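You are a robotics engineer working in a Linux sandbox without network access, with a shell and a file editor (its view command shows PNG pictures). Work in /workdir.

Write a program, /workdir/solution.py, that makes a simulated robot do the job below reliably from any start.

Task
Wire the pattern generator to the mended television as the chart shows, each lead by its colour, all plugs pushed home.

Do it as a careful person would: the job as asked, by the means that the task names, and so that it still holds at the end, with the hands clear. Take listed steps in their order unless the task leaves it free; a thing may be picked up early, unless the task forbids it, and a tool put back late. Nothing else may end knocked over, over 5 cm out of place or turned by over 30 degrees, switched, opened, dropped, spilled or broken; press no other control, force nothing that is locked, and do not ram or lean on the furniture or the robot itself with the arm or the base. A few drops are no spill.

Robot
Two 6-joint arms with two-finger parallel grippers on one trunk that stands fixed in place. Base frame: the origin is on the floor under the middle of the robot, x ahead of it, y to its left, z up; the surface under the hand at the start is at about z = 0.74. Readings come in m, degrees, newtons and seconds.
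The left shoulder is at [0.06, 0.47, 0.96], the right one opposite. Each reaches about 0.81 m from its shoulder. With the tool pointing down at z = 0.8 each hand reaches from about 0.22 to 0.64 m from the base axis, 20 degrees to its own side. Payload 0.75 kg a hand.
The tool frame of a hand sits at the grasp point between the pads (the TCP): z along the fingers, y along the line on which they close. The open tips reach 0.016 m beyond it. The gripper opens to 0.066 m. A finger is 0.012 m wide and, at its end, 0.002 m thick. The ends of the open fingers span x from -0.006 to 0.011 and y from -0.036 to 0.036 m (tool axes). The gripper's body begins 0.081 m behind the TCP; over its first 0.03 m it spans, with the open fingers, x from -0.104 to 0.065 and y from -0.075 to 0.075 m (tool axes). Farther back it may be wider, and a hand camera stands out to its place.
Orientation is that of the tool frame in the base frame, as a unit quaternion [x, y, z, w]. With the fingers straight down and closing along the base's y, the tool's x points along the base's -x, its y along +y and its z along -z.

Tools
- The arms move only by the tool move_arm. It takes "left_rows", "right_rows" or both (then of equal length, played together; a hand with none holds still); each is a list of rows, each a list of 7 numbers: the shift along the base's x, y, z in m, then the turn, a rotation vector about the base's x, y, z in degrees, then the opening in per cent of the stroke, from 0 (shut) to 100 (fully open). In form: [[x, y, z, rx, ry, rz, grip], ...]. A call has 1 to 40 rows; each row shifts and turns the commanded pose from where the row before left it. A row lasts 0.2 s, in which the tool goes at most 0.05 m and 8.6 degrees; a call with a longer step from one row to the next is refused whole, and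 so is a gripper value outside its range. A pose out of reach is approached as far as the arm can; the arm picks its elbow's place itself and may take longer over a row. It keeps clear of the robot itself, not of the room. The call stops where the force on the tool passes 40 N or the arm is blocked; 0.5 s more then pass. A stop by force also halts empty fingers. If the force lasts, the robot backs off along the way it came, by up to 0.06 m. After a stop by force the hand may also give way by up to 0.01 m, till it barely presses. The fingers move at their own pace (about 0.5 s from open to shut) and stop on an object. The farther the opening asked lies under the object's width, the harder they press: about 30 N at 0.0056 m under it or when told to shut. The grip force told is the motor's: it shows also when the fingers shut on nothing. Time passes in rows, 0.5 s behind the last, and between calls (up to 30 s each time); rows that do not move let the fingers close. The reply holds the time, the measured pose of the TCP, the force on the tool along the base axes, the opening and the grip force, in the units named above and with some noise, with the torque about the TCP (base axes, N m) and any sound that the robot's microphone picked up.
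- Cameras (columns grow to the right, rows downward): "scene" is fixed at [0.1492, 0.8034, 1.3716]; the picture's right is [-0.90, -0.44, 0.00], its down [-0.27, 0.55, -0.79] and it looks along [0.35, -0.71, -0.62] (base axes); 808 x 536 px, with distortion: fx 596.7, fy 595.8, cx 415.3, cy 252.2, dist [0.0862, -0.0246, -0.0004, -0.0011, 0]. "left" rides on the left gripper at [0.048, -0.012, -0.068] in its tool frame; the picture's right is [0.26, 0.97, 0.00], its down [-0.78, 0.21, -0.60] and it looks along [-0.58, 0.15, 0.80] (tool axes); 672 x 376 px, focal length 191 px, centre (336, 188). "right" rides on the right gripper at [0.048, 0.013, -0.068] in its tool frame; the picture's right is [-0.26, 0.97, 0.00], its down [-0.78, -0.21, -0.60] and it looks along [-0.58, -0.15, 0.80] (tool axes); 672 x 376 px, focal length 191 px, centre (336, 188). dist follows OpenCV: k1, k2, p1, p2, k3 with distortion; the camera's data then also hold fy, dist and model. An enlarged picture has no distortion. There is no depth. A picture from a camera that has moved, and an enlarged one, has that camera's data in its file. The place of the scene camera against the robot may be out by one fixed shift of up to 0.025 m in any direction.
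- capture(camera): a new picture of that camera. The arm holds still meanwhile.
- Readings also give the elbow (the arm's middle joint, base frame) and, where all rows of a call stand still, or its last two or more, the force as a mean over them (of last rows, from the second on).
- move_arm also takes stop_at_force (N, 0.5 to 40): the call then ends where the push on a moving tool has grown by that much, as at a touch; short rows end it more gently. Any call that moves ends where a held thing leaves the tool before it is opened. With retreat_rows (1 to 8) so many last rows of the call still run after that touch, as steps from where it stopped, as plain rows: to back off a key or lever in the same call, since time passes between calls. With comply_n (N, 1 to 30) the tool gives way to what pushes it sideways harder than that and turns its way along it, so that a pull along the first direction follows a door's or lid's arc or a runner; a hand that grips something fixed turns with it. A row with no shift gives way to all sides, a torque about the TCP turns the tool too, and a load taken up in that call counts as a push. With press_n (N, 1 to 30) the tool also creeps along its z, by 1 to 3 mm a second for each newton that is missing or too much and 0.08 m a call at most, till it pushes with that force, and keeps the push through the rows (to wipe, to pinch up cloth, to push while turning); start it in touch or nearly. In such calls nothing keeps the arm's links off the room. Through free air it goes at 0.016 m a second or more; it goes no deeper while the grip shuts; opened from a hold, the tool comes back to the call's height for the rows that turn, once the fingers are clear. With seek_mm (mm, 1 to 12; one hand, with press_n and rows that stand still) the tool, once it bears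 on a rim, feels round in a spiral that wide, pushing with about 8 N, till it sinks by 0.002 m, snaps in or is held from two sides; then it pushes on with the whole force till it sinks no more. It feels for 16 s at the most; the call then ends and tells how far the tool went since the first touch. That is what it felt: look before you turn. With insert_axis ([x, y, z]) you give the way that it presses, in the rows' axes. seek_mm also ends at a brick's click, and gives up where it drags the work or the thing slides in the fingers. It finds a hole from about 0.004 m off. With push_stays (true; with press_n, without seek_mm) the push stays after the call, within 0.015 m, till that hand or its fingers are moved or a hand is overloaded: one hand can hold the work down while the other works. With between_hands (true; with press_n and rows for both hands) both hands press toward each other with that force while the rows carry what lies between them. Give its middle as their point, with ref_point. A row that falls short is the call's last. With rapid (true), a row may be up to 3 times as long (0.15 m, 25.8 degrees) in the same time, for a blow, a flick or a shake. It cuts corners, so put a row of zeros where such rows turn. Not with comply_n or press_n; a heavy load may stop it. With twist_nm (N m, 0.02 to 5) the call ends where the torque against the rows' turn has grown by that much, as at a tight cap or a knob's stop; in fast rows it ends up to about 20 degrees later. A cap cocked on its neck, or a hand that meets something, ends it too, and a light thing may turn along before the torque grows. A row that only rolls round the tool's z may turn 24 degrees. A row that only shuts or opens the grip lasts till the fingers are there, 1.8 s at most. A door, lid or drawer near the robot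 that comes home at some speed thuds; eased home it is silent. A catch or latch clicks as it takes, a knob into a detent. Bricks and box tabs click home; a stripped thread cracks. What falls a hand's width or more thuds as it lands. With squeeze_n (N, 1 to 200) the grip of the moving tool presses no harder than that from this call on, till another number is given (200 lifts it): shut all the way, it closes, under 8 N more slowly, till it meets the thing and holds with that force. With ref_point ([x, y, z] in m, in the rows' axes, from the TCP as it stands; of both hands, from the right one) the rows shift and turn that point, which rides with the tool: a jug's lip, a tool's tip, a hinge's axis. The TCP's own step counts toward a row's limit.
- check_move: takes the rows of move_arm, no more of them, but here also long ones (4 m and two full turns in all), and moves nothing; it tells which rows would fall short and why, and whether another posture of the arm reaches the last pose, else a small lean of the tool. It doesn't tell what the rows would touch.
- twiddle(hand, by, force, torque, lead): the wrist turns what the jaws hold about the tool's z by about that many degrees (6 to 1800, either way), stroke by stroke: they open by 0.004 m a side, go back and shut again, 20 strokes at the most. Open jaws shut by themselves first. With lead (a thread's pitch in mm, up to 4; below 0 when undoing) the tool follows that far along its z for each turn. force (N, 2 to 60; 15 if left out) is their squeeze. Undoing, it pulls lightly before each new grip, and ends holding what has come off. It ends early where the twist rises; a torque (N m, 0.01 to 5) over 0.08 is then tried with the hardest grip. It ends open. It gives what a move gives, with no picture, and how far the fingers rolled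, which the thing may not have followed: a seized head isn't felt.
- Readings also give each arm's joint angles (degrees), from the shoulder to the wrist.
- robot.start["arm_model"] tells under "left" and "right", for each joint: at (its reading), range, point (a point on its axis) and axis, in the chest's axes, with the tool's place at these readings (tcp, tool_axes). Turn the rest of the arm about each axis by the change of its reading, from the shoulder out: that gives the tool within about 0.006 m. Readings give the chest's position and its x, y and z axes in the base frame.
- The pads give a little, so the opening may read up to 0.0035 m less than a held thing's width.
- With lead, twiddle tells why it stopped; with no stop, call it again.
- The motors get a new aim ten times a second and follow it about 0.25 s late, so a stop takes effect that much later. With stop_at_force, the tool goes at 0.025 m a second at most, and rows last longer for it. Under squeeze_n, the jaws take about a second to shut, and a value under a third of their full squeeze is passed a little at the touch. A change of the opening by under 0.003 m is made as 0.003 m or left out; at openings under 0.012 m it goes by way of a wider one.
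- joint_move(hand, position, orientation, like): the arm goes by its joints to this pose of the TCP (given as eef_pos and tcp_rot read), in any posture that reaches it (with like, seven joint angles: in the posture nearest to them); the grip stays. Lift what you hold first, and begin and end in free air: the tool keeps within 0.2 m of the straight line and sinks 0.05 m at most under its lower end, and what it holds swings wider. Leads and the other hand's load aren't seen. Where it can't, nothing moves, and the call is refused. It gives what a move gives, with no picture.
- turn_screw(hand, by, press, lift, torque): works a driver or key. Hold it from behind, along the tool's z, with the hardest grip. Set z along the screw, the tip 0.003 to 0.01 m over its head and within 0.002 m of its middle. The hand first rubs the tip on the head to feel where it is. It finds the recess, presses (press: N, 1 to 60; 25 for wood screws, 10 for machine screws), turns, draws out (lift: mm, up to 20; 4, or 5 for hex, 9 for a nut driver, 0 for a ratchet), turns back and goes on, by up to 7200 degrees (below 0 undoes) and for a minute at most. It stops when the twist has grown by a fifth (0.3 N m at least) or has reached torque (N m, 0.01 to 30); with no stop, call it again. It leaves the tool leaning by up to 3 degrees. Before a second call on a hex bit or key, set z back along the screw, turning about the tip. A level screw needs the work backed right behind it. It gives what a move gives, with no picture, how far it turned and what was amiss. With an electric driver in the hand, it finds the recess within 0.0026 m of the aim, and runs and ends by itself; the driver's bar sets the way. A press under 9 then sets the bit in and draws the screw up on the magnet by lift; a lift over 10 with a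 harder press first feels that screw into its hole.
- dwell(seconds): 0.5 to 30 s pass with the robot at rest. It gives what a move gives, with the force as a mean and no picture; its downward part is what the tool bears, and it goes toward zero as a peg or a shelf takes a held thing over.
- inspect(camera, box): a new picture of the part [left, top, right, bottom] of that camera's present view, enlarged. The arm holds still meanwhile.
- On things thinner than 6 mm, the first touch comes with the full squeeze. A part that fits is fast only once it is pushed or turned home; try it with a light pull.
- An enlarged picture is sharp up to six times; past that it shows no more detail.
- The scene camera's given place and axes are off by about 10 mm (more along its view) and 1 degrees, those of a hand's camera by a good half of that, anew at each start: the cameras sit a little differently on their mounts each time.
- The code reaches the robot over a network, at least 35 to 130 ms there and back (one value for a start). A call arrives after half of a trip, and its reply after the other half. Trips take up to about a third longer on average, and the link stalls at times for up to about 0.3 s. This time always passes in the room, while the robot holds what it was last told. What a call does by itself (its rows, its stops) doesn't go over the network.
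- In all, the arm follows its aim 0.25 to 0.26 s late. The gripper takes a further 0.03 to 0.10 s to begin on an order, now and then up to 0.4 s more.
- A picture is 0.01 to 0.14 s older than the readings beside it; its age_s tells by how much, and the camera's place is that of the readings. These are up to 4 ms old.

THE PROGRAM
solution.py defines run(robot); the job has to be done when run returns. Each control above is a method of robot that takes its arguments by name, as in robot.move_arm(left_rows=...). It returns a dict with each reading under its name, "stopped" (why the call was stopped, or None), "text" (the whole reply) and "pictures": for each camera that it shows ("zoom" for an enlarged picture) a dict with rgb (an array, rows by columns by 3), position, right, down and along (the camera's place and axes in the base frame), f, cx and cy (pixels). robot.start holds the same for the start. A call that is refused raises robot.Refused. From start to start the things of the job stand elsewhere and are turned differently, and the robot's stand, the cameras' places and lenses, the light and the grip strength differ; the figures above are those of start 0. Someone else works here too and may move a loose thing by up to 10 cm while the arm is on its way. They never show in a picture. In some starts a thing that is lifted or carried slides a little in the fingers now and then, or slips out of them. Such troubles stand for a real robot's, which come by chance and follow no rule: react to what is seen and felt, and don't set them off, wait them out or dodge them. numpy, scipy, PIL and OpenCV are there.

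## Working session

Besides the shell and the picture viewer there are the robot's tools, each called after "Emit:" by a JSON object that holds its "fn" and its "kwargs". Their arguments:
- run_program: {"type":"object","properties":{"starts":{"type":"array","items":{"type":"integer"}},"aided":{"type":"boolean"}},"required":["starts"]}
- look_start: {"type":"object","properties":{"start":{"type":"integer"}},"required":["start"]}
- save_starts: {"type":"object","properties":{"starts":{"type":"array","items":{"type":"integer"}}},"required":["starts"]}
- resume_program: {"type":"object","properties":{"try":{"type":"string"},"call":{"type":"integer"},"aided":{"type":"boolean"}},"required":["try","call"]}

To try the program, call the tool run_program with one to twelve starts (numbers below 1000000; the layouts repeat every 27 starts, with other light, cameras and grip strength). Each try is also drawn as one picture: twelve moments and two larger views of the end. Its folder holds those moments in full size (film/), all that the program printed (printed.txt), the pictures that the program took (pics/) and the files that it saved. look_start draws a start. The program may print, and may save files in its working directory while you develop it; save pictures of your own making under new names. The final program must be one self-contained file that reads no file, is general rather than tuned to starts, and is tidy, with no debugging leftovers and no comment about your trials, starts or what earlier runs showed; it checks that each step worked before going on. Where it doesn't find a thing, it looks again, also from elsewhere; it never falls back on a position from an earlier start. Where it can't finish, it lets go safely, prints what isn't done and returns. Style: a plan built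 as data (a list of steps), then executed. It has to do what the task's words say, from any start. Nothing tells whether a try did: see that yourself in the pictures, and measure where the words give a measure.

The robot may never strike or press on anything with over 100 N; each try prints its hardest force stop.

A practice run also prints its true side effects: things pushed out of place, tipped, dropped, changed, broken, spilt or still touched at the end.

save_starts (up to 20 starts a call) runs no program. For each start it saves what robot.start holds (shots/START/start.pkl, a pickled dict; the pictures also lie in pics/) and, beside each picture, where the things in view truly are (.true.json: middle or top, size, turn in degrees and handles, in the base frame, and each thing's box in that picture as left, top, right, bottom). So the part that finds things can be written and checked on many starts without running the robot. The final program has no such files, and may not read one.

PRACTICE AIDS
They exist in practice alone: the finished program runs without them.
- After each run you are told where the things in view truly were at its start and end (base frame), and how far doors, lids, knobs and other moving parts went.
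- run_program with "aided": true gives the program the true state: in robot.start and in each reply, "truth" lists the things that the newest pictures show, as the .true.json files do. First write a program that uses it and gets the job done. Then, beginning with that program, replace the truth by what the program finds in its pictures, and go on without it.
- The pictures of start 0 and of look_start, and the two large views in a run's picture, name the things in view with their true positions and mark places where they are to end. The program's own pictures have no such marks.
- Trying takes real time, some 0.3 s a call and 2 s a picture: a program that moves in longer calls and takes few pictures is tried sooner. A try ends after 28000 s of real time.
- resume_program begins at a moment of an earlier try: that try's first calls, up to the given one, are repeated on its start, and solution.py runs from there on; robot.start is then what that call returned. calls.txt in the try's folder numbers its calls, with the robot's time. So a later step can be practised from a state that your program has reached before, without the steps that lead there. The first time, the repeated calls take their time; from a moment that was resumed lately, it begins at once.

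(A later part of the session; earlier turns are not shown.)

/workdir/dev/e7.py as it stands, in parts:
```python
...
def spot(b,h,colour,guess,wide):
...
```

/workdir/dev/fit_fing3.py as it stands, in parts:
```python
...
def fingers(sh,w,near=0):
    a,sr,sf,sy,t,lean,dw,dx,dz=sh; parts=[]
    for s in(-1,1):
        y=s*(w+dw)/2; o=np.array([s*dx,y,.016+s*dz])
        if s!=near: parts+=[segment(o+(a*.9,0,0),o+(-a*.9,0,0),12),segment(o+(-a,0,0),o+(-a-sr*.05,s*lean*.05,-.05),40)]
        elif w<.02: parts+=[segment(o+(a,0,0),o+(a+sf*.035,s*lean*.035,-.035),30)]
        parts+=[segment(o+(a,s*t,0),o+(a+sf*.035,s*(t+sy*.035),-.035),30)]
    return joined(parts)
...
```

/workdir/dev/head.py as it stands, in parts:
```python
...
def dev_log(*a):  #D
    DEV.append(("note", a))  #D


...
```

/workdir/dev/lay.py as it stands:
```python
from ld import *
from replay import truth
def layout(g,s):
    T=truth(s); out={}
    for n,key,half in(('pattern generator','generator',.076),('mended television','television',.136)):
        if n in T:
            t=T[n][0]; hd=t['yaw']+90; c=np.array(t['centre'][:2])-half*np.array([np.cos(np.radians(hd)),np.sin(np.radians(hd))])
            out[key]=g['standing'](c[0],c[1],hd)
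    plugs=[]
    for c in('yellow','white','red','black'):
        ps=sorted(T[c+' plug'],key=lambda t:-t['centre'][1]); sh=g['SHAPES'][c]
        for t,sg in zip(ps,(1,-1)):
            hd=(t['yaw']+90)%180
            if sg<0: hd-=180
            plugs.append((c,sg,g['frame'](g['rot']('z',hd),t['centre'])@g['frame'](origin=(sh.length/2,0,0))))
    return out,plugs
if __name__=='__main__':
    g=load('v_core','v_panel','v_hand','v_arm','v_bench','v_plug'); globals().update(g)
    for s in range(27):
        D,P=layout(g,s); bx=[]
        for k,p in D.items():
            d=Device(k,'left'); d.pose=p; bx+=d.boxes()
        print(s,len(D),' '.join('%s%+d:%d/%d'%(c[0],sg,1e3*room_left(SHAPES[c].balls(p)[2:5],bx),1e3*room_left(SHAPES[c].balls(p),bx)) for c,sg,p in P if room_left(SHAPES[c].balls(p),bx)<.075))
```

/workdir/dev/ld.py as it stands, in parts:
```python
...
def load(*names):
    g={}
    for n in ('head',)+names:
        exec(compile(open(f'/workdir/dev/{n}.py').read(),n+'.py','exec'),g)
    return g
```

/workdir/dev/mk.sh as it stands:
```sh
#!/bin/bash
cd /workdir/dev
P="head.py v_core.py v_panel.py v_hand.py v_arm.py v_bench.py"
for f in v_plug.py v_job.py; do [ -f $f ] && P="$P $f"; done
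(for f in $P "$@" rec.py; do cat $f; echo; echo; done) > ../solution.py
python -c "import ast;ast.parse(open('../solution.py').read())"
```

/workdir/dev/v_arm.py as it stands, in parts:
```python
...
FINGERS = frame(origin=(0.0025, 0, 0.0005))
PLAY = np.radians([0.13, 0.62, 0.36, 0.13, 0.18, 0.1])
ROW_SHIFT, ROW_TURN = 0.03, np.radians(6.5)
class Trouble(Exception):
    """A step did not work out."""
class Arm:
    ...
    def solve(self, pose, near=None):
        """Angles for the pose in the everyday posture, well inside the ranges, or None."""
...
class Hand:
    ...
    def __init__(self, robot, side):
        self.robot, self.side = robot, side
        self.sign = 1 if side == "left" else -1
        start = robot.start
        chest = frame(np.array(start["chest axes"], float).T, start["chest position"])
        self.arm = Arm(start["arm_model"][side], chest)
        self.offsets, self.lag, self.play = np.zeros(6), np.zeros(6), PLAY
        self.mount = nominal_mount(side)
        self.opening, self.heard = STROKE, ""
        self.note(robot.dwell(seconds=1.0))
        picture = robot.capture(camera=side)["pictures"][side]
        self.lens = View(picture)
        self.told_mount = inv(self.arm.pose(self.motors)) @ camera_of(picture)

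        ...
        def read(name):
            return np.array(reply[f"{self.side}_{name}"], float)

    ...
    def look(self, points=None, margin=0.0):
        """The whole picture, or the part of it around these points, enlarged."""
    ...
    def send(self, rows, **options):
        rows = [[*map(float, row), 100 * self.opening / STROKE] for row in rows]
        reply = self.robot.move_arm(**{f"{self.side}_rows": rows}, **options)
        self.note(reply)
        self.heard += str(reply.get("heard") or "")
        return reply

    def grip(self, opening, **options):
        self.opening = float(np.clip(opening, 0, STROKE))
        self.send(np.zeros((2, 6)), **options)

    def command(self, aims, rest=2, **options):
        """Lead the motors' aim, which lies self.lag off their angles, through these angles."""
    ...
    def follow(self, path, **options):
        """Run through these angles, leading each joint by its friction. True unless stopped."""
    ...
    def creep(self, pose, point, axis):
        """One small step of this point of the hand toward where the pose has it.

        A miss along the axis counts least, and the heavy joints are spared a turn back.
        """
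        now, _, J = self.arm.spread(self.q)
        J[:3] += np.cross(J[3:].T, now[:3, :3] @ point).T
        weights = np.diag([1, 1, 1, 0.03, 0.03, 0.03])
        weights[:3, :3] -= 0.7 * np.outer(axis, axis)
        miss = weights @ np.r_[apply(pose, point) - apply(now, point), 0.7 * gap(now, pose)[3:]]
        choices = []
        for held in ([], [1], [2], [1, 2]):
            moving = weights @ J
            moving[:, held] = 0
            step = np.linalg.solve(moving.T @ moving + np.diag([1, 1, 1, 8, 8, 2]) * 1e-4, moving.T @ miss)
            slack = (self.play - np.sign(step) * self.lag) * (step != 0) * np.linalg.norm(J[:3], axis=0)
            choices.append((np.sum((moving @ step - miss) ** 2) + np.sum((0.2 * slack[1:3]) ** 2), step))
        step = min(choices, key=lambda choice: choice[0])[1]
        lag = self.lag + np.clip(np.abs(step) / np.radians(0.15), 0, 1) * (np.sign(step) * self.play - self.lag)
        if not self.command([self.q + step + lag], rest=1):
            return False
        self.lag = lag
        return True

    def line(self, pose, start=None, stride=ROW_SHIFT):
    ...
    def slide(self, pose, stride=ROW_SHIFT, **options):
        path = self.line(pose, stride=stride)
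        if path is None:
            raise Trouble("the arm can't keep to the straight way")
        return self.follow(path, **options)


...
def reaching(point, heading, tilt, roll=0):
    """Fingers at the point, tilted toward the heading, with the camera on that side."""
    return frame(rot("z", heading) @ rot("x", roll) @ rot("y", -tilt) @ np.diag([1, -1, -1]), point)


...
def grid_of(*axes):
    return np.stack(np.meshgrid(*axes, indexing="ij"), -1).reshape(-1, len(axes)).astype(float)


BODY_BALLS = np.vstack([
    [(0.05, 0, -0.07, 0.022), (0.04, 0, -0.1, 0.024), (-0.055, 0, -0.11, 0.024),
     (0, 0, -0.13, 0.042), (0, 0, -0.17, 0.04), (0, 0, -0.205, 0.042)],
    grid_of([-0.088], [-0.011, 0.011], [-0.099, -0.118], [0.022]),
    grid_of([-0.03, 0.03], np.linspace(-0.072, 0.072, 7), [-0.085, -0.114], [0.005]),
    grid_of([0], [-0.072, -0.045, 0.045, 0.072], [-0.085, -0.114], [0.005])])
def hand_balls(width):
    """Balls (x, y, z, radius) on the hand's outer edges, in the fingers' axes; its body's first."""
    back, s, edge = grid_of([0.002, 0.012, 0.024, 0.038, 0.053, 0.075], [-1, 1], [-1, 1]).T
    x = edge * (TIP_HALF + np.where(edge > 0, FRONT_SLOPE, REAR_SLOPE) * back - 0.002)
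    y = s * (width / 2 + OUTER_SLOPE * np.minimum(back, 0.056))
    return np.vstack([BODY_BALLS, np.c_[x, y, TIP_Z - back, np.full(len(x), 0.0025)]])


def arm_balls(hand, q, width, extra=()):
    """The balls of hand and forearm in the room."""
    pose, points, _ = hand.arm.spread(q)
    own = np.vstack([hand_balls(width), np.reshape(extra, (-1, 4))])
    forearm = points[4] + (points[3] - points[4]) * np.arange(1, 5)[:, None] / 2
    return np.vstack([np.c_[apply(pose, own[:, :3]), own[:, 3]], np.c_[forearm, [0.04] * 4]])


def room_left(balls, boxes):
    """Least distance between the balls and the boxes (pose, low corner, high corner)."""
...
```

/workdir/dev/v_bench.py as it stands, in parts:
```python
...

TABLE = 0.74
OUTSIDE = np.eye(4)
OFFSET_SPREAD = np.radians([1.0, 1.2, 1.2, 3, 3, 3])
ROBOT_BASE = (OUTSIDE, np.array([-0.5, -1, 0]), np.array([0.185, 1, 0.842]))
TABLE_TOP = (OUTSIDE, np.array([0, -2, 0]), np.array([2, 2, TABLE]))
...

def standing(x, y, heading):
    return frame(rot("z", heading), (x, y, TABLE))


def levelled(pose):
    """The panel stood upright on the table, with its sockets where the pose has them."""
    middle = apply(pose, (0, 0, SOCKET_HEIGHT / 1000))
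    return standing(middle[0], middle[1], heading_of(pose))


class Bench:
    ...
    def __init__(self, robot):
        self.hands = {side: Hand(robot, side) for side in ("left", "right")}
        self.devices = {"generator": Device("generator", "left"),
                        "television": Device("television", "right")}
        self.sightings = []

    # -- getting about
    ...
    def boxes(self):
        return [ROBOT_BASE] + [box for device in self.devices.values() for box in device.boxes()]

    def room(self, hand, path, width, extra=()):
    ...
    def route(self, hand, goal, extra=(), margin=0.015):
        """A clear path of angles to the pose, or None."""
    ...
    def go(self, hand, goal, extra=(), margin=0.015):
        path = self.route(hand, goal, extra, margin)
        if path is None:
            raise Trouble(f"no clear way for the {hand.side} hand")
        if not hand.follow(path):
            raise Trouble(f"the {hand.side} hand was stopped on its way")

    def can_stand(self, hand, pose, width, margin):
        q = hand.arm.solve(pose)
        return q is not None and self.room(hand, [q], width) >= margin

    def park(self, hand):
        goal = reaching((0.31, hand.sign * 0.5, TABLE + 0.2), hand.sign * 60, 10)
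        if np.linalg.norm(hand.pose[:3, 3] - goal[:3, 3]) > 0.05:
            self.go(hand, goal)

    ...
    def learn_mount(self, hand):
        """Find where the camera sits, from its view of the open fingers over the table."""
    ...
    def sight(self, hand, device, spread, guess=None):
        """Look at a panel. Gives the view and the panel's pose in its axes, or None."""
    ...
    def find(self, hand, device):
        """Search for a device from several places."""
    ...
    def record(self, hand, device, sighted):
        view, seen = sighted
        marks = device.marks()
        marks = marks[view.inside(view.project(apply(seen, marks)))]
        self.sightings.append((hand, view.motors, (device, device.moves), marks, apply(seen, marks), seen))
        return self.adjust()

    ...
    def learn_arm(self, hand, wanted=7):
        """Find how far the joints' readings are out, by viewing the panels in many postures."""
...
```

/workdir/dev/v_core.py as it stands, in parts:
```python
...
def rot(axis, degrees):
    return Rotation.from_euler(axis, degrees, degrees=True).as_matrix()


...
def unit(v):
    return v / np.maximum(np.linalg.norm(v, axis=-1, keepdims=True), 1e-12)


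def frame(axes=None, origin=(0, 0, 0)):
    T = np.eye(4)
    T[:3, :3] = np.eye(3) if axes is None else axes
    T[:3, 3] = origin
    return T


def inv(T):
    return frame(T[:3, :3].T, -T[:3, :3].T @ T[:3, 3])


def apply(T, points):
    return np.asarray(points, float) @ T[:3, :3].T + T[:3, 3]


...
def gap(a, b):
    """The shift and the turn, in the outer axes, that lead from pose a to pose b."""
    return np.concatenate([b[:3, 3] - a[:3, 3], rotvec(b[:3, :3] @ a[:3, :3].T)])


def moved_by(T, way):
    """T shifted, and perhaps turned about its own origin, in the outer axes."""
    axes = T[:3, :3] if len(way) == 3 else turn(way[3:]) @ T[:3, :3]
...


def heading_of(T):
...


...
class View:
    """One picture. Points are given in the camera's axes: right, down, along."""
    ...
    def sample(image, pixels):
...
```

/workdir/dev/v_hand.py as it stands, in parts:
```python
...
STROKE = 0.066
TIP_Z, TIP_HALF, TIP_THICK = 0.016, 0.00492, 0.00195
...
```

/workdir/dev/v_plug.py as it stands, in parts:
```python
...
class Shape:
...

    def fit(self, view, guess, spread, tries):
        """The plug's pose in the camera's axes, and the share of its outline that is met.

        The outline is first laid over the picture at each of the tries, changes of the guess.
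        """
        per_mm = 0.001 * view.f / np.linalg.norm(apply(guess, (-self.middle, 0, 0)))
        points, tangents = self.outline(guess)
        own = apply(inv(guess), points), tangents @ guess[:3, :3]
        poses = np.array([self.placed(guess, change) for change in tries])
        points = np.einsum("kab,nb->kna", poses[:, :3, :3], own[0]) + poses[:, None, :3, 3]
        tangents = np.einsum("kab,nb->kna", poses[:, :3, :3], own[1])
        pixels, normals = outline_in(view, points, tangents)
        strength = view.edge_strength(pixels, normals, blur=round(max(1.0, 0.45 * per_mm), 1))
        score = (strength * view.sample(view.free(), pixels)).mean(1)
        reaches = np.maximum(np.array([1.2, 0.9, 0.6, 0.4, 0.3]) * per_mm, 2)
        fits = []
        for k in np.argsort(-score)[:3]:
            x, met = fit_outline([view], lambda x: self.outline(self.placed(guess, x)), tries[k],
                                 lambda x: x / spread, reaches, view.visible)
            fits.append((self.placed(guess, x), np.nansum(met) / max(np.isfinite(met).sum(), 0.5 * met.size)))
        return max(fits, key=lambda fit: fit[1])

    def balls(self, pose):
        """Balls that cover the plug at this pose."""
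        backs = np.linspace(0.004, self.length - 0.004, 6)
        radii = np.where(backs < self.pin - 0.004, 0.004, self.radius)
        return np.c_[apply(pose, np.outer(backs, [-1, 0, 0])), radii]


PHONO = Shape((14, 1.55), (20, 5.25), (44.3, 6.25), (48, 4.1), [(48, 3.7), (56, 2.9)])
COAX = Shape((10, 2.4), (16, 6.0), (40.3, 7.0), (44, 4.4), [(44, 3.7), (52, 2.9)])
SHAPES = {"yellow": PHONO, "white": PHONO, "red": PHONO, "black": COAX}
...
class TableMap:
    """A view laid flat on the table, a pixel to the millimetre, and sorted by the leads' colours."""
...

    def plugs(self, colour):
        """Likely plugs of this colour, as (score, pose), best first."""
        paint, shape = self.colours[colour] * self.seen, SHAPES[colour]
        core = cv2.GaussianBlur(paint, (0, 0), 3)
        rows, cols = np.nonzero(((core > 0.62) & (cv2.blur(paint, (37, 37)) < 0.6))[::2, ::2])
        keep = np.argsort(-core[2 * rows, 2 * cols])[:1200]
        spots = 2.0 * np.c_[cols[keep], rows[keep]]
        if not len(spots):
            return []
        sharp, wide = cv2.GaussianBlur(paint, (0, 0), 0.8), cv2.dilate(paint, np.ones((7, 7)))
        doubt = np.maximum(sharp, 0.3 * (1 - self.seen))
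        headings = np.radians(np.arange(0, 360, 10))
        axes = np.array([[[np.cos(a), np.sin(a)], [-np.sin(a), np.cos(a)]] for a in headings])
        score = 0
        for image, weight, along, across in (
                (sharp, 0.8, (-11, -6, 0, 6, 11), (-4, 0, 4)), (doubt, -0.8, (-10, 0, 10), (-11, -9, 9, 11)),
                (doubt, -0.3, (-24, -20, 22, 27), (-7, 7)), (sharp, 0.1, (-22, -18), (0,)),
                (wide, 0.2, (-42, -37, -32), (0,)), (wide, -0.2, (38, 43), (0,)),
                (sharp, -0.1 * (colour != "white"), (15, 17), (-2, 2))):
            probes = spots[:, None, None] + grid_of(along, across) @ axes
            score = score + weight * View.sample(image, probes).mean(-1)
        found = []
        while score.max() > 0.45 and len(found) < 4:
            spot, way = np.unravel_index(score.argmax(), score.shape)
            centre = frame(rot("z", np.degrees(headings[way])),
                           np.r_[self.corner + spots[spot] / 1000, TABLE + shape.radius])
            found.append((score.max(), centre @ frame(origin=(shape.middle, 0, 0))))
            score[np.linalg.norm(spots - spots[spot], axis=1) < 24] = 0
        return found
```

```bash
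cd /workdir/dev; python - <<'E'
s=open('v_arm.py').read()
s=s.replace('''        self.offsets, self.lag, self.play = np.zeros(6), np.zeros(6), PLAY
''','''        self.offsets, self.lag, self.owed = np.zeros(6), np.zeros(6), np.zeros(6)
''').replace('self.play','PLAY')
s=s.replace('''        if not self.command([self.q + step + lag], rest=1):
            return False
        self.lag = lag
        return True
''','''        target = self.q + step
        if not self.command([target + lag], rest=1):
            return False
        self.lag, self.owed = lag, self.owed + target - self.q
        return True
''')
s=s.replace('PLAY = np.radians([0.13, 0.62, 0.36, 0.13, 0.18, 0.1])','PLAY = np.radians([0.1, 0.75, 0.33, 0.13, 0.13, 0.1])')
open('v_arm.py','w').write(s)

s=open('v_plug.py').read()
s=s.replace('''    def fit(self, view, guess, spread, tries):
        """The plug's pose in the camera's axes, and the share of its outline that is met.

        The outline is first laid over the picture at each of the tries, changes of the guess.
        """''','''    def fit(self, view, guess, spread, tries, face=None):
        """The plug's pose in the camera's axes, and the share of its outline that is met.

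        The outline is first laid over the picture at each of the tries, changes of the guess.
        What lies behind the face of a panel isn't looked for.
        """
        def visible(points):
            return view.visible(points) & (True if face is None else apply(inv(face), points)[:, 0] < -0.0003)
''').replace('lambda x: x / spread, reaches, view.visible)','lambda x: x / spread, reaches, visible)')
s=s.replace('''    def balls(self, pose):''','''    def centre(self, pose):
        return apply(pose, (-self.middle, 0, 0))

    def lying(self, pose):
        """The plug laid level, with its body's middle where the pose has it."""
        return frame(rot("z", heading_of(pose)), self.centre(pose)) @ frame(origin=(self.middle, 0, 0))

    def reversed(self, pose):
        return pose @ frame(rot("z", 180), (-2 * self.middle, 0, 0))

    def balls(self, pose):''')
s=s.replace('''    def plugs(self, colour):''','''    def clutter(self, colour, pose):
        """A map of the leads and plugs, without this plug."""
        shape = SHAPES[colour]
        own, same = np.ones(self.seen.shape, np.uint8), np.ones(self.seen.shape, np.uint8)
        for mask, front, rear, half in ((own, 0.002, -shape.length, shape.radius + 0.0005),
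                                        (same, 0.002, -shape.length - 0.02, shape.radius + 0.003)):
            corners = self.pixels(apply(pose, grid_of([front, rear], [-half, half], [0])))
            cv2.fillConvexPoly(mask, cv2.convexHull(np.round(8 * corners).astype(np.int32)), 0, shift=3)
        layers = [paint * (same if name == colour else own) for name, paint in self.colours.items()]
        return cv2.GaussianBlur(np.max(layers, 0).astype(np.float32) * self.seen, (0, 0), 0.8)

    def plugs(self, colour):''')
open('v_plug.py','w').write(s)

s=open('v_bench.py').read()
s=s.replace('''        self.sightings = []
''','''        self.sightings, self.fittings = [], []
''')
s=s.replace('''        return [ROBOT_BASE] + [box for device in self.devices.values() for box in device.boxes()]
''','''        return ([ROBOT_BASE] + [box for device in self.devices.values() for box in device.boxes()]
                + [socket.box() for socket in self.sockets if socket.filled])
''').replace('self.sightings, self.fittings = [], []','''self.sockets = [Socket(device, name, colour) for colour, *names in CHART
                        for device, name in zip(self.devices.values(), names)]
        self.sightings = []''')
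s=s.replace('''def standing(x, y, heading):''','''class Socket:
    """A socket that the chart names, and the colour of the lead that belongs in it."""

    def __init__(self, device, name, colour):
        self.device, self.name, self.colour = device, name, colour
        self.filled = False

    def __str__(self):
        return f"the {self.colour} lead in {self.name} of the {self.device.name}"

    @property
    def pose(self):
        return self.device.pose @ self.device.panel.socket(self.name)

    def box(self):
        return self.pose, np.array([-0.05, -0.007, -0.008]), np.array([0, 0.007, 0.007])


def standing(x, y, heading):''')
s=s.replace('''TABLE = 0.74
''','''CHART = (("yellow", "VIDEO", "VIDEO"), ("white", "LEFT", "LEFT"), ("red", "RIGHT", "RIGHT"),
         ("black", "RF OUT", "AERIAL"))
TABLE = 0.74
''')
open('v_bench.py','w').write(s)
E
cat > v_job.py <<'E'
# ---------------------------------------------------------------- holds

CABLE = 0.0044
HOVER = 0.07
UP = np.array([0, 0, 1.0])


class Hold:
    """A way to take a lying plug: the fingers' frame in the plug's axes, with the tips this high."""

    def __init__(self, shape, tilt, roll, back, raised=0.0, heading=0):
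        at_axis = reaching((-back, 0, 0), heading, tilt, roll)
        tips = grid_of([-TIP_HALF, TIP_HALF], np.array([-1, 1]) * (shape.radius + TIP_THICK), [0])
        bite = (shape.radius - raised + (tips @ at_axis[2, :3]).min()) / -at_axis[2, 2]
        self.frame = at_axis @ frame(origin=(0, 0, bite - TIP_Z))
        self.back, self.raised, self.roll, self.bite = back, raised, roll, bite
        self.up = rot("z", heading) @ rot("x", roll) @ UP
        self.firm = is_firm(shape, inv(self.frame), 0.0029)
        if self.firm:
            self.cost = abs(tilt - 30) / 15 + abs(roll) / 8 + 150 * abs(back - shape.middle - 0.002)
        else:
            self.cost = 10 + 1500 * max(0, 0.0045 - bite) + abs(roll) / 20 + heading / 360

    def over(self, plug, height):
        return plug @ frame(origin=height * self.up) @ self.frame


def squared(held):
    """The held plug's frame, turned about its own axis to stand square to the fingers."""
    ahead = held[:3, 0]
    up = unit(np.cross(ahead, [0, -np.sign(ahead[0]), 0]))
    return frame(np.stack([ahead, np.cross(up, ahead), up], 1), held[:3, 3])


def is_firm(shape, held, least_bite=0.002):
    """Whether a plug that lies so in the fingers can be pushed into a socket."""
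    ahead, tip = held[:3, 0], held[:3, 3]
    if ahead[0] < 0.5:
        return False
    back = tip[0] / ahead[0]
    bite = TIP_Z - (tip - back * ahead)[2]
    return bool(19 < np.degrees(np.arcsin(ahead[2])) < 42 and abs(ahead[1]) < 0.12 and bite > least_bite
                and abs(back - shape.middle - 0.001) < 0.009)


def holds_for(shape, raised):
    """All holds that are worth a thought, with the fingertips this far over the plug's underside."""
    backs = shape.middle + np.array([0.002, -0.003, 0.006])
    holds = [Hold(shape, tilt, roll, back, raised)
             for tilt in (30, 25, 35, 21) for roll in (0, 5, -5, 10, -10) for back in backs]
    holds += [Hold(shape, tilt, roll, back, raised, heading)
              for tilt in (0, 10, 20) for roll in (0, 8, -8, 16, -16, 24, -24, 32, -32)
              for back in shape.middle + np.array([0, -0.007, 0.007]) for heading in (0, 180)]
    return [hold for hold in holds if hold.bite > 0.0009]


class Plug:
    """A plug that lies on the table, and what was last seen round it."""

    def __init__(self, colour, pose):
        self.colour, self.shape, self.pose = colour, SHAPES[colour], pose
        self.table = self.clutter = None

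    @property
    def centre(self):
        return self.shape.centre(self.pose)

    def crowding(self, pose, along, across):
        """How much of other leads lies at the worst of these points beside a plug at the pose."""
        if self.table is None:
            return 0.0
        points = apply(pose, grid_of(along, np.r_[across, -across], [0]))
        return float(View.sample(self.clutter, self.table.pixels(points)).max())

    def opening_for(self, hold):
        """The widest opening at which the fingers come down on no other lead, or None."""
        along = -hold.back + np.arange(-0.007, 0.0071, 0.002)
        radius, widest = self.shape.radius, 0.0045 if abs(hold.roll) < 12 else 0.0033
        if self.centre[2] - radius + hold.raised > TABLE + CABLE - 0.0012:
            return 2 * (radius + widest) if self.crowding(self.pose, along, np.array([0.0])) < 0.5 else None
        for spare in (widest, 0.0026):
            if self.crowding(self.pose, along, np.arange(radius + 0.0015, radius + spare + 0.0032, 0.001)) < 0.5:
                return 2 * (radius + spare)
        return None


# ---------------------------------------------------------------- the job

SURVEY = ((0.31, 0.30, 0.19, 0, 24), (0.33, 0.05, 0.19, 0, 24), (0.37, 0.27, 0.19, 0, 25), (0.35, 0.10, 0.17, 90, 25),
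          (0.27, 0.14, 0.19, 0, 22), (0.35, 0.30, 0.17, 90, 25), (0.39, 0.0, 0.13, 0, 28), (0.39, 0.16, 0.13, 0, 28))


class Job(Bench):
    """Finding, taking and plugging in the leads."""

    def __init__(self, robot):
        super().__init__(robot)
        self.loose = []
        self.holds = {shape: sorted(holds_for(shape, 0) + holds_for(shape, CABLE), key=lambda hold: hold.cost)
                      for shape in (PHONO, COAX)}

    def use(self, hand):
        self.park(self.other(hand))
        return hand

    # -- finding plugs

    def lacking(self, colour):
        return (sum(socket.colour == colour and not socket.filled for socket in self.sockets)
                - sum(plug.colour == colour for plug in self.loose))

    def table_map(self, hand, view, middle, half):
        return TableMap(view, hand.camera(view), middle, half, self.boxes())

    def fit_lying(self, hand, view, shape, guess, either_way=False):
        """A lying plug's pose, found round the guess, and the quality of the fit."""
        camera = hand.camera(view)
        tries = grid_of(np.arange(-6, 6.1, 2) / 1000, np.arange(-3, 3.1, 1) / 1000, [-0.003, 0, 0.004], [0],
                        np.radians([-8, -4, 0, 4, 8]))
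        spread = np.array([0.01, 0.01, 0.005, 0.05, 0.2])
        seen, quality = max((shape.fit(view, inv(camera) @ pose, spread, tries)
                             for pose in [guess, shape.reversed(guess)][:1 + either_way]), key=lambda fit: fit[1])
        dev_log("plugfit", "black" if shape is COAX else "red", seen, quality)  #D
        return shape.lying(camera @ seen), quality

    def confirm(self, hand, colour, guess):
        """Look closely at what seems to be a plug. Gives it, or None."""
        shape = SHAPES[colour]
        view = hand.look(shape.centre(guess)[None], 0.042)
        table = self.table_map(hand, view, shape.centre(guess), (0.08, 0.08))
        near = [pose for _, pose in table.plugs(colour) if np.linalg.norm(shape.centre(pose) - shape.centre(guess)) < 0.02]
        pose, quality = self.fit_lying(hand, view, shape, (near or [guess])[0], either_way=True)
        if quality < 0.66 or abs(shape.centre(pose)[2] - TABLE - 0.008) > 0.016:
            return None
        plug = Plug(colour, pose)
        plug.table, plug.clutter = table, table.clutter(colour, pose)
        dev_log("clutter", colour, table.image, plug.clutter)  #D
        return plug

    def survey(self, colours=tuple(SHAPES), near=(0.35, 0.3)):
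        """Look over the table from one place after another till all loose plugs are known."""
        posts = [(rank // 2, hand, reaching((x, y if hand.sign > 0 else -0.15 - y, TABLE + z), hand.sign * heading, tilt))
                 for rank, (x, y, z, heading, tilt) in enumerate(SURVEY) for hand in self.hands.values()]
        refuted = []
        for _, hand, post in sorted(posts, key=lambda p: (p[0], np.linalg.norm(p[2][:2, 3] - near))):
            if not any(self.lacking(colour) > 0 for colour in colours):
                return
            self.use(hand).opening = STROKE
            path = self.route(hand, post) if self.can_stand(hand, post, STROKE, 0.012) else None
            if path is None or not hand.follow(path):
                continue
            table = self.table_map(hand, hand.look(), (0.39, post[1, 3]), (0.21, 0.3))
            for colour in colours:
                for score, pose in table.plugs(colour):
                    centre = SHAPES[colour].centre(pose)
                    known = [plug.centre for plug in self.loose if plug.colour == colour]
                    known += [spot for name, spot, best in refuted if name == colour and score < best + 0.05]
                    if score < 0.68 or self.lacking(colour) <= 0 or any(np.linalg.norm(centre - k) < 0.03 for k in known):
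                        continue
                    plug = self.confirm(hand, colour, pose)
                    dev_log("survey", colour, score, centre, plug is not None)  #D
                    if plug:
                        plug.table = None
                        self.loose.append(plug)
                    else:
                        refuted.append((colour, centre, score))

    def look_again(self, hand, plug):
        """Find the plug anew from above, where it is now. True if it is there."""
        twins = [other.centre for other in self.loose if other.colour == plug.colour and other is not plug]
        table = self.table_map(hand, hand.look(), plug.centre, (0.16, 0.16))
        for score, pose in table.plugs(plug.colour)[:3]:
            centre = plug.shape.centre(pose)
            if score < 0.55 or any(np.linalg.norm(centre - t) < np.linalg.norm(centre - plug.centre) for t in twins):
                continue
            found = self.confirm(hand, plug.colour, pose)
            if found:
                break
        else:
            found = self.confirm(hand, plug.colour, plug.pose)
        if found:
            plug.pose, plug.table, plug.clutter = found.pose, found.table, found.clutter
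            plug.around = table, table.clutter(plug.colour, plug.pose)
        return bool(found)

    # -- choosing how to take a plug

    def clearance(self, hand, poses, width, boxes, start=None):
        """Least room of the arm at these poses, which follow each other, or -1 if out of reach."""
        balls = hand_balls(width)
        least = np.inf
        for pose in poses:
            placed = np.c_[apply(pose, balls[:, :3]), balls[:, 3]]
            least = min(least, room_left(placed, boxes), room_left(placed[:len(BODY_BALLS)], [TABLE_TOP]))
            if least < 0:
                return least
        for pose in poses:
            start = hand.arm.solve(pose, start)
            if start is None:
                return -1
            least = min(least, room_left(arm_balls(hand, start, width)[-4:], boxes))
        return least

    def seating(self, hand, socket, held):
        """The turn about the socket's axis at which this hand can plug in, or None."""
        shape, boxes = SHAPES[socket.colour], self.boxes()
        for spin in (0, 8, -8, 16, -16, 24, -24, 32, -32):
            poses = [socket.pose @ frame(rot("x", spin), shift) @ inv(held)
                     for shift in ((shape.pin + 0.002, 0, 0), (-0.03, 0, 0.006), (-0.07, 0, 0.07))]
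            if self.clearance(hand, poses, 0.026, boxes) > 0.005 and hand.arm.solve(poses[0])[2] > np.radians(32):
                return spin
        return None

    def choose_hold(self, plug, socket, boxes=None, pose=None, firm_only=False):
        """The best (cost, hand, hold, opening) for taking the plug, or None."""
        boxes = self.boxes() if boxes is None else boxes
        best, seats = None, {}
        for hold in self.holds[plug.shape]:
            if best and hold.cost >= best[0] or firm_only and not hold.firm:
                break
            opening = plug.opening_for(hold) if pose is None else 2 * plug.shape.radius + 0.009
            if opening is None:
                continue
            for hand in self.hands.values():
                cost = hold.cost + 0.6 * (hand.side != socket.device.side) + 150 * (2 * plug.shape.radius + 0.009 - opening)
                if best and cost >= best[0]:
                    continue
                at = plug.pose if pose is None else pose
                room = self.clearance(hand, [hold.over(at, h) for h in (0, 0.025, 0.05, HOVER)], opening, boxes)
                if room < 0.005:
                    continue
                if hold.firm:
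                    key = hand, round(hold.frame[2, 0] ** 2 + hold.frame[1, 0] ** 2, 2)
                    if key not in seats:
                        seats[key] = self.seating(hand, socket, squared(inv(hold.frame)))
                    cost += 15 if seats[key] is None else abs(seats[key]) / 30
                cost += 150 * max(0, 0.014 - room)
                if best is None or cost < best[0]:
                    best = cost, hand, hold, opening
        return best

    def plug_for(self, socket):
        """Of a lead's loose ends, the one on the side of the socket's device."""
        ends = [plug for plug in self.loose if plug.colour == socket.colour]
        return max(ends, key=lambda plug: plug.centre[1] * self.hands[socket.device.side].sign, default=None)

    def next_socket(self, sockets):
        """The socket to see to next, and whether its plug has to be put aside for now."""
        pairs = [(socket, self.plug_for(socket)) for socket in sockets if self.plug_for(socket)]
        if not pairs:
            return sockets[0], False
        between = np.mean([socket.pose[:3, 3] for socket in self.sockets], 0)
        crowded = self.boxes() + [socket.box() for socket in sockets]

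        def cost(socket, plug, boxes):
            return (self.choose_hold(plug, socket, boxes, plug.pose) or [40])[0]

        now = {socket: cost(socket, plug, self.boxes()) for socket, plug in pairs}
        pressed = [(socket, plug) for socket, plug in pairs
                   if cost(socket, plug, [box for box in crowded if not np.allclose(box[0], socket.pose)]) > now[socket] + 1]
        pairs.sort(key=lambda pair: (now[pair[0]] >= 40, pair not in pressed,
                                     np.linalg.norm((pair[1].centre - between) * [1.5, 1, 0])))
        for socket, _ in pairs:
            if now[socket] < 40 and all(cost(other, plug, self.boxes() + [socket.box()]) < now[other] + 2
                                        for other, plug in pressed if other is not socket):
                return socket, False
            if (socket, _) == (pressed or pairs)[-1] and now[pairs[0][0]] >= 10:
                break
        return pairs[0][0], bool(pressed)

    # -- taking and laying down

    def in_hand(self, hand, shape, guess, face=None):
        """Where the plug lies in the fingers, or None where it isn't there."""
        view = hand.look(apply(hand.pose @ guess, [(0, 0, 0), (-shape.length, 0, 0)]), 0.009)
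        spread = np.array([0.01, 0.002, 0.005, 0.3, 0.1])
        narrow = grid_of(np.arange(-4, 4.1, 2) / 1000, [-0.001, 0, 0.001], [-0.002, 0, 0.002],
                         np.radians([-5, 0, 5]), np.radians([-3, 0, 3]))
        wide = grid_of(np.arange(-16, 16.1, 2) / 1000, [0], [-0.004, 0, 0.004], np.radians(np.arange(-40, 41, 8)),
                       np.radians([-5, 0, 5]))
        best = None
        for tries in (narrow, wide):
            fit = shape.fit(view, inv(hand.mount) @ guess, spread, tries, face)
            best = fit if best is None or fit[1] > best[1] else best
            if best[1] > 0.78:
                break
        dev_log("plugfit", "black" if shape is COAX else "red", *best)  #D
        return squared(hand.mount @ best[0]) if best[1] > 0.58 else None

    def get_over(self, plug, socket):
        """Bring a hand over the plug and see it from there. Gives the hand, hold and opening."""
        hand, hovering = None, False
        plug.table = None
        for _ in range(5):
            choice = self.choose_hold(plug, socket)
            if choice is None and plug.table is not None:
                plug.table = None
                choice = self.choose_hold(plug, socket)
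            if choice is None:
                raise Trouble("no way to take its plug")
            _, hand, hold, opening = choice
            goal = hold.over(plug.pose, HOVER)
            way = gap(hand.pose, goal)
            if hovering and np.linalg.norm(way[:3]) < 0.03 and np.linalg.norm(way[3:]) < 0.7:
                return hand, hold, opening
            self.use(hand).opening = 0.05
            self.go(hand, goal, margin=0.01)
            hovering = self.look_again(hand, plug)
            if not hovering:
                self.loose = [other for other in self.loose if other.colour != plug.colour]
                raise Trouble("its plug is no longer where it was seen")
        raise Trouble("its plug doesn't lie still")

    def take(self, hand, plug, hold, opening):
        """Take the plug and lift it. Gives its pose in the fingers."""
        shape = plug.shape
        hand.opening = opening
        hand.slide(hold.over(plug.pose, HOVER - 0.015))
        hand.slide(hold.over(plug.pose, 0.026), 0.015)
        view = hand.look(plug.centre[None], 0.04)
        pose, quality = self.fit_lying(hand, view, shape, plug.pose)
        if quality < 0.6:
            raise Trouble("its plug has gone from under the hand")
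        plug.pose, down = pose, -pose[:3, :3] @ hold.up
        tips, spare = np.array([0, 0, TIP_Z]), opening / 2 - shape.radius
        for height in (0.019, 0.014, 0.012, 0.011, 0.011):
            hand.creep(hold.over(pose, height), tips, down)
            off = apply(inv(hold.over(pose, 0)), apply(hand.pose, tips))
            if height < 0.015 and abs(off[1]) < 0.35 * spare:
                break
        on_table = hold.raised == 0 and plug.centre[2] < TABLE + shape.radius + 0.002
        for height in (0.005, -0.0025) if on_table else (0.006, 0.002, 0, 0):
            if not hand.creep(hold.over(pose, height), tips, down):
                raise Trouble("the hand met something on its way down")
        short = (hand.pose - hold.over(pose, 0))[:3, 3] @ -down
        if short > 0.0012:
            hand.creep(hold.over(pose, -0.002), tips, down)
            short = (hand.pose - hold.over(pose, 0))[:3, 3] @ -down
        dev_log("down", short, gap(hold.over(pose, 0), hand.pose), hand.force)  #D
        if short > hold.bite + 0.002:
            raise Trouble("the fingers don't get down beside its plug")
        hand.grip(0)
        held = inv(hold.frame)
        width = hand.width
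        hand.slide(moved_by(hand.pose, -0.012 * down), 0.006)
        hand.slide(moved_by(hand.pose, -0.04 * down), 0.012)
        held = self.in_hand(hand, shape, held) if hand.width > shape.radius else None
        dev_log("taken", width, hand.width, held)  #D
        if held is None:
            raise Trouble("its plug didn't come with the fingers")
        return held

    def free_spot(self, plug, socket, hand, hold):
        """A place near the plug's own, clear of the other leads, where it can be taken firmly."""
        table, clutter = plug.around
        crowded = self.boxes() + [other.box() for other in self.sockets if other is not socket]
        shape, spots = plug.shape, []
        for along, across in grid_of(np.arange(-0.07, 0.011, 0.01), np.arange(-0.13, 0.131, 0.005)):
            pose = plug.pose @ frame(origin=(along, across, 0))
            pose[2, 3] = TABLE + shape.radius
            body = grid_of(np.arange(-shape.length, 0.001, 0.003), np.arange(-0.018, 0.0181, 0.002), [0])
            pixels = table.pixels(apply(pose, body))
            near = np.abs(body[:, 0] + shape.middle) < 0.014
            mess = View.sample(clutter, pixels) * np.where(near, 1, 0.3)
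            unseen = 1 - View.sample(table.seen, pixels).mean()
            if shape.centre(pose)[0] > min(0.27, plug.centre[0] - 0.001):
                spots.append((np.hypot(0.7 * along, across) + 0.08 * mess.max() + 0.3 * mess.mean() + 0.05 * unseen, pose))
        for _, pose in sorted(spots, key=lambda spot: spot[0]):
            way = [hold.over(pose, h) for h in (0, 0.025, 0.05)]
            straight = Hold(shape, 30, 0, shape.middle + 0.002)
            if (self.clearance(hand, way, 0.024, self.boxes()) > 0.006 and
                    any(self.clearance(h, [straight.over(pose, 0), straight.over(pose, 0.04)], 0.024, crowded) > 0.018
                        for h in self.hands.values())):
                return pose
        return plug.pose

    def lay_down(self, hand, plug, hold, held, spot):
        shape = plug.shape
        goal = hold.over(spot, 0)
        balls = shape.balls(goal @ held)
        goal = moved_by(goal, UP * max(0, TABLE - (balls[:, 2] - balls[:, 3]).min() - 0.001))
        up = spot[:3, :3] @ hold.up
        self.go(hand, moved_by(goal, 0.045 * up), shape.balls(held), margin=0.008)
        for height in (0.02, 0.006, 0.001):
            hand.slide(moved_by(goal, height * up), 0.008)
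        hand.grip(2 * shape.radius + 0.008)
        plug.pose = shape.lying(hand.pose @ held)
        plug.pose[2, 3] = TABLE + shape.radius
        hand.slide(moved_by(hand.pose, 0.055 * up), 0.012)

    # -- plugging in

    def see_device(self, hand, device, spread):
        """Set the device's place to what this hand sees now. Gives the panel in the camera's axes."""
        sighted = self.sight(hand, device, spread)
        if sighted:
            device.pose = hand.camera() @ sighted[1]
            if spread != "close":
                device.pose = levelled(device.pose)
        return sighted and sighted[1]

    def measure(self, hand, socket, held):
        """Look at the panel and the held plug. Gives the plug's pose in the fingers."""
        face = self.see_device(hand, socket.device, "close")
        if face is None:
            raise Trouble("the panel isn't to be made out")
        held = self.in_hand(hand, SHAPES[socket.colour], held, face)
        if held is None:
            raise Trouble("the plug has slipped out of the fingers")
        dev_log("measure", inv(socket.pose) @ hand.pose @ held, held)  #D
        return held

    def plug_in(self, hand, socket, held):
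        """Bring the held plug to the socket and push it home. Gives its last pose in the fingers and success."""
        shape, device = SHAPES[socket.colour], socket.device
        spin = self.seating(hand, socket, held)

        def goal(depth, up=0.0, aside=0.0):
            return socket.pose @ frame(rot("x", spin), (depth, aside, up)) @ inv(held)

        def tip():
            return apply(inv(socket.pose) @ hand.pose, held[:3, 3])

        def advance(depth, up=0.0):
            ok = hand.creep(goal(depth, up), held[:3, 3], socket.pose[:3, 0])
            dev_log("advance", depth, tip(), hand.force @ socket.pose[:3, :3])  #D
            return ok

        self.go(hand, goal(-0.07, 0.07), shape.balls(held), margin=0.01)
        if self.see_device(hand, device, "near") is None and self.see_device(hand, device, "far") is None:
            raise Trouble("the panel isn't to be made out")
        hand.slide(goal(-0.04, 0.03), 0.015)
        hand.slide(goal(-0.026, 0.004), 0.01)
        held = self.measure(hand, socket, held)
        for attempt in range(4):
            if not is_firm(shape, held):
                return held, False
            for depth in (-0.017, -0.011, -0.0065):
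                advance(depth, -0.1 * (depth + 0.005))
            held = self.measure(hand, socket, held)
            hand.owed = np.zeros(6)
            for _ in range(7):
                if tip()[0] > 0.0042 or (hand.arm.spread(hand.q)[2] @ hand.owed)[:3] @ socket.pose[:3, 0] > 0.008:
                    break
                advance(tip()[0] + (0.0028 if tip()[0] < -0.002 else 0.004))
            if tip()[0] < 0.0042:
                held = self.measure(hand, socket, held)
            if tip()[0] > 0.0015 and np.linalg.norm(tip()[1:]) < 0.004:
                hand.heard = ""
                for force in (18, 25, 30):
                    hand.send(np.zeros((12, 6)), press_n=force, insert_axis=[float(a) for a in socket.pose[:3, 0]])
                    hand.lag = np.zeros(6)
                    dev_log("push", force, tip(), hand.heard)  #D
                    if hand.heard:
                        break
                held = self.measure(hand, socket, held)
                if tip()[0] > shape.pin - 0.0008 or hand.heard and tip()[0] > shape.pin - 0.002:
                    return held, True
            else:
                hand.lag = hand.lag + hand.owed
            hand.slide(moved_by(hand.pose, socket.pose[:3, 0] * (-0.008 - tip()[0])), 0.005)
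            hand.slide(goal(-0.024, 0.006), 0.008)
            held = self.in_hand(hand, shape, held)
            if held is None:
                raise Trouble("the plug has slipped out of the fingers")
        return held, False

    def connect(self, socket, aside=False):
        """One go at a socket: its plug ends in it, or in a better place on the table."""
        if self.lacking(socket.colour) > 0:
            self.survey([socket.colour], socket.pose[:2, 3])
        plug = self.plug_for(socket)
        if plug is None:
            raise Trouble("its plug isn't to be found")
        hand, hold, opening = self.get_over(plug, socket)
        dev_log("hold", str(socket), hand.side, hold.__dict__, opening, aside)  #D
        print(socket.colour[0], socket.device.name[0], hand.side[0], round(hold.cost, 1), end=" ")  #D
        try:
            held = self.take(hand, plug, hold, opening)
            if not aside and hand.width < 2 * plug.shape.radius and is_firm(plug.shape, held) \
                    and self.seating(hand, socket, held) is not None:
                held, home = self.plug_in(hand, socket, held)
                if home:
                    hand.grip(0.027)
                    hand.slide(moved_by(hand.pose, hand.pose[:3, :3] @ [0, 0, -0.025]), 0.008)
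                    hand.slide(moved_by(hand.pose, socket.pose[:3, :3] @ [-0.02, 0, 0.04]), 0.015)
                    socket.filled = True
                    self.loose.remove(plug)
                    print("in;", end=" ")  #D
                    return
            self.lay_down(hand, plug, hold, held, self.free_spot(plug, socket, hand, hold))
            print("laid;", end=" ")  #D
        except Trouble:
            hand.grip(2 * plug.shape.radius + 0.009)
            hand.slide(moved_by(hand.pose, UP * max(0.01, TABLE + 0.08 - hand.pose[2, 3])), 0.012)
            raise
        finally:
            socket.device.pose = levelled(socket.device.pose)
E
cat > e9.py <<'E'
def run(robot):
    b=Job(robot)
    for h in b.hands.values(): b.learn_mount(h); b.park(h)
    for d in b.devices.values():
        h=b.hands[d.side]; b.record(h,d,b.find(h,d)); b.park(h)
    for h in b.hands.values(): b.learn_arm(h); b.park(h)
    b.survey(); print('found',len(b.loose))
    for k in range(14):
        todo=[s for s in b.sockets if not s.filled]
        if not todo: break
        s,aside=b.next_socket(todo)
        try: b.connect(s,aside)
        except Trouble as e: print('!',e,end='; '); dev_log('trouble',str(e))
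    for h in b.hands.values(): b.park(h)
    print('\nfilled',sum(s.filled for s in b.sockets))
E
./mk.sh e9.py
cat > t_plan.py <<'E'
from lay import *
import time,sys
g=load('v_core','v_panel','v_hand','v_arm','v_bench','v_plug','v_job'); globals().update(g)
class R:
    def __init__(s,st): s.start=start(st)
    def dwell(s,**k): return s.start
    def capture(s,**k): return s.start
for s in range(27):
    D,P=layout(g,s)
    if len(D)<2: continue
    t=time.time(); b=Job(R(s))
    for k,p in D.items(): b.devices[k].pose=p
    b.loose=[Plug(c,p) for c,sg,p in P]; out=[]
    for k in range(8):
        so,aside=b.next_socket([x for x in b.sockets if not x.filled]); p=b.plug_for(so)
        c=b.choose_hold(p,so)
        out.append('%s%s%s:%s'%(so.colour[0],so.device.name[0],'*'*aside,'none' if c is None else '%s%.1f'%(c[1].side[0],c[0])))
        so.filled=True; b.loose.remove(p)
    print(s,' '.join(out),round(time.time()-t,1))
E
python t_plan.py
```

```text
0 yt:r0.0 rg:l10.0 rt:r1.6 wg:l0.3 bt:r0.0 bg:l0.0 wt:r0.6 yg:l0.9 3.6
1 rg:l11.3 bt:r0.0 yt:r0.0 bg:l0.0 yg:l0.0 wg:l0.6 rt:r0.0 wt:r0.6 1.8
2 yg:r2.7 rg:l3.2 bg:r0.6 rt:r2.5 yt:r10.0 wt:r11.9 bt:r0.0 wg:l11.6 7.4
3 bt:r3.2 rg:l11.0 yt:r0.0 yg:l0.3 rt:r1.5 wg:l0.6 wt:r0.6 bg:l0.0 3.4
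4 bg:l11.2 rg:l1.5 yg:l0.0 wt:r0.0 yt:r1.2 rt:r0.6 bt:r0.0 wg:l12.0 4.2
5 yg:l1.2 rt:r1.4 bg:l0.0 rg:l0.0 yt:r0.0 bt:r0.0 wt:r12.0 wg:l11.9 4.6
6 yt:r2.8 bg:r0.6 rg:l10.4 rt:r1.9 yg:l0.0 wt:r0.6 bt:r0.0 wg:l0.6 3.4
7 yg:l11.0 rt:r0.0 rg:l0.0 wg:l0.6 bt:r0.0 yt:r10.0 bg:l0.0 wt:r1.1 3.3
9 rg:l1.9 rt:r0.6 yt:r0.3 wt:r0.6 yg:l0.0 bt:r0.0 bg:l0.0 wg:l0.6 2.0
10 bg:l13.2 rg:l11.6 yt:r0.0 yg:l0.6 wt:r1.2 wg:l0.6 rt:r0.6 bt:r0.0 3.6
11 rg:l0.1 yt:r1.3 yg:l1.0 wg:l11.8 bt:r1.4 rt:r10.0 bg:l1.3 wt:r0.6 6.6
13 wg:l11.4 yt:r0.6 bg:l0.0 rg:l0.3 rt:r0.0 yg:l0.3 bt:r0.0 wt:r0.6 2.2
14 rg:l1.3 rt:r0.0 bg:l0.0 wg:l0.3 yt:r0.0 yg:l0.3 bt:r0.0 wt:r2.3 2.8
15 bg:l13.3 yg:l1.9 rg:l0.0 rt:r0.0 wg:l0.6 wt:r0.3 yt:r10.0 bt:r0.0 3.1
16 rt:r0.0 yg:l0.0 yt:r0.6 bg:l0.0 wg:l1.2 rg:l0.3 bt:r0.0 wt:r11.7 4.8
17 rg:l0.6 yg:l10.6 bg:l0.0 rt:r0.8 bt:r0.0 wg:l0.6 yt:r0.0 wt:r12.0 6.3
19 bg:r2.1 rg:l0.0 yt:r0.0 rt:r10.0 wg:l0.3 yg:l0.3 wt:r1.6 bt:r0.0 3.4
20 rt:r2.1 yg:l0.0 yt:r0.0 wg:l0.3 bg:l0.0 bt:r0.0 rg:l1.0 wt:r0.6 2.5
22 yg:l0.9 rg:l1.5 bt:r0.0 rt:r10.0 yt:r0.9 bg:l0.0 wg:l12.0 wt:r11.7 5.8
23 rg:l10.5 rt:r10.0 bt:r0.0 yt:r0.0 wg:l1.6 bg:l0.0 yg:l0.6 wt:r1.3 5.3
24 rt:r0.0 bt:r0.0 yt:r0.0 rg:l0.0 bg:l0.0 wt:r11.7 yg:l0.0 wg:l11.7 3.5
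25 rt:r10.9 bg:r0.6 wt:r0.3 yg:l0.0 yt:r0.3 wg:l0.3 rg:l0.3 bt:r0.0 1.4
26 bt:r0.0 yg:l0.0 rg:l0.0 rt:r3.7 yt:r0.0 wg:l1.8 bg:l0.0 wt:r1.6 6.2
```

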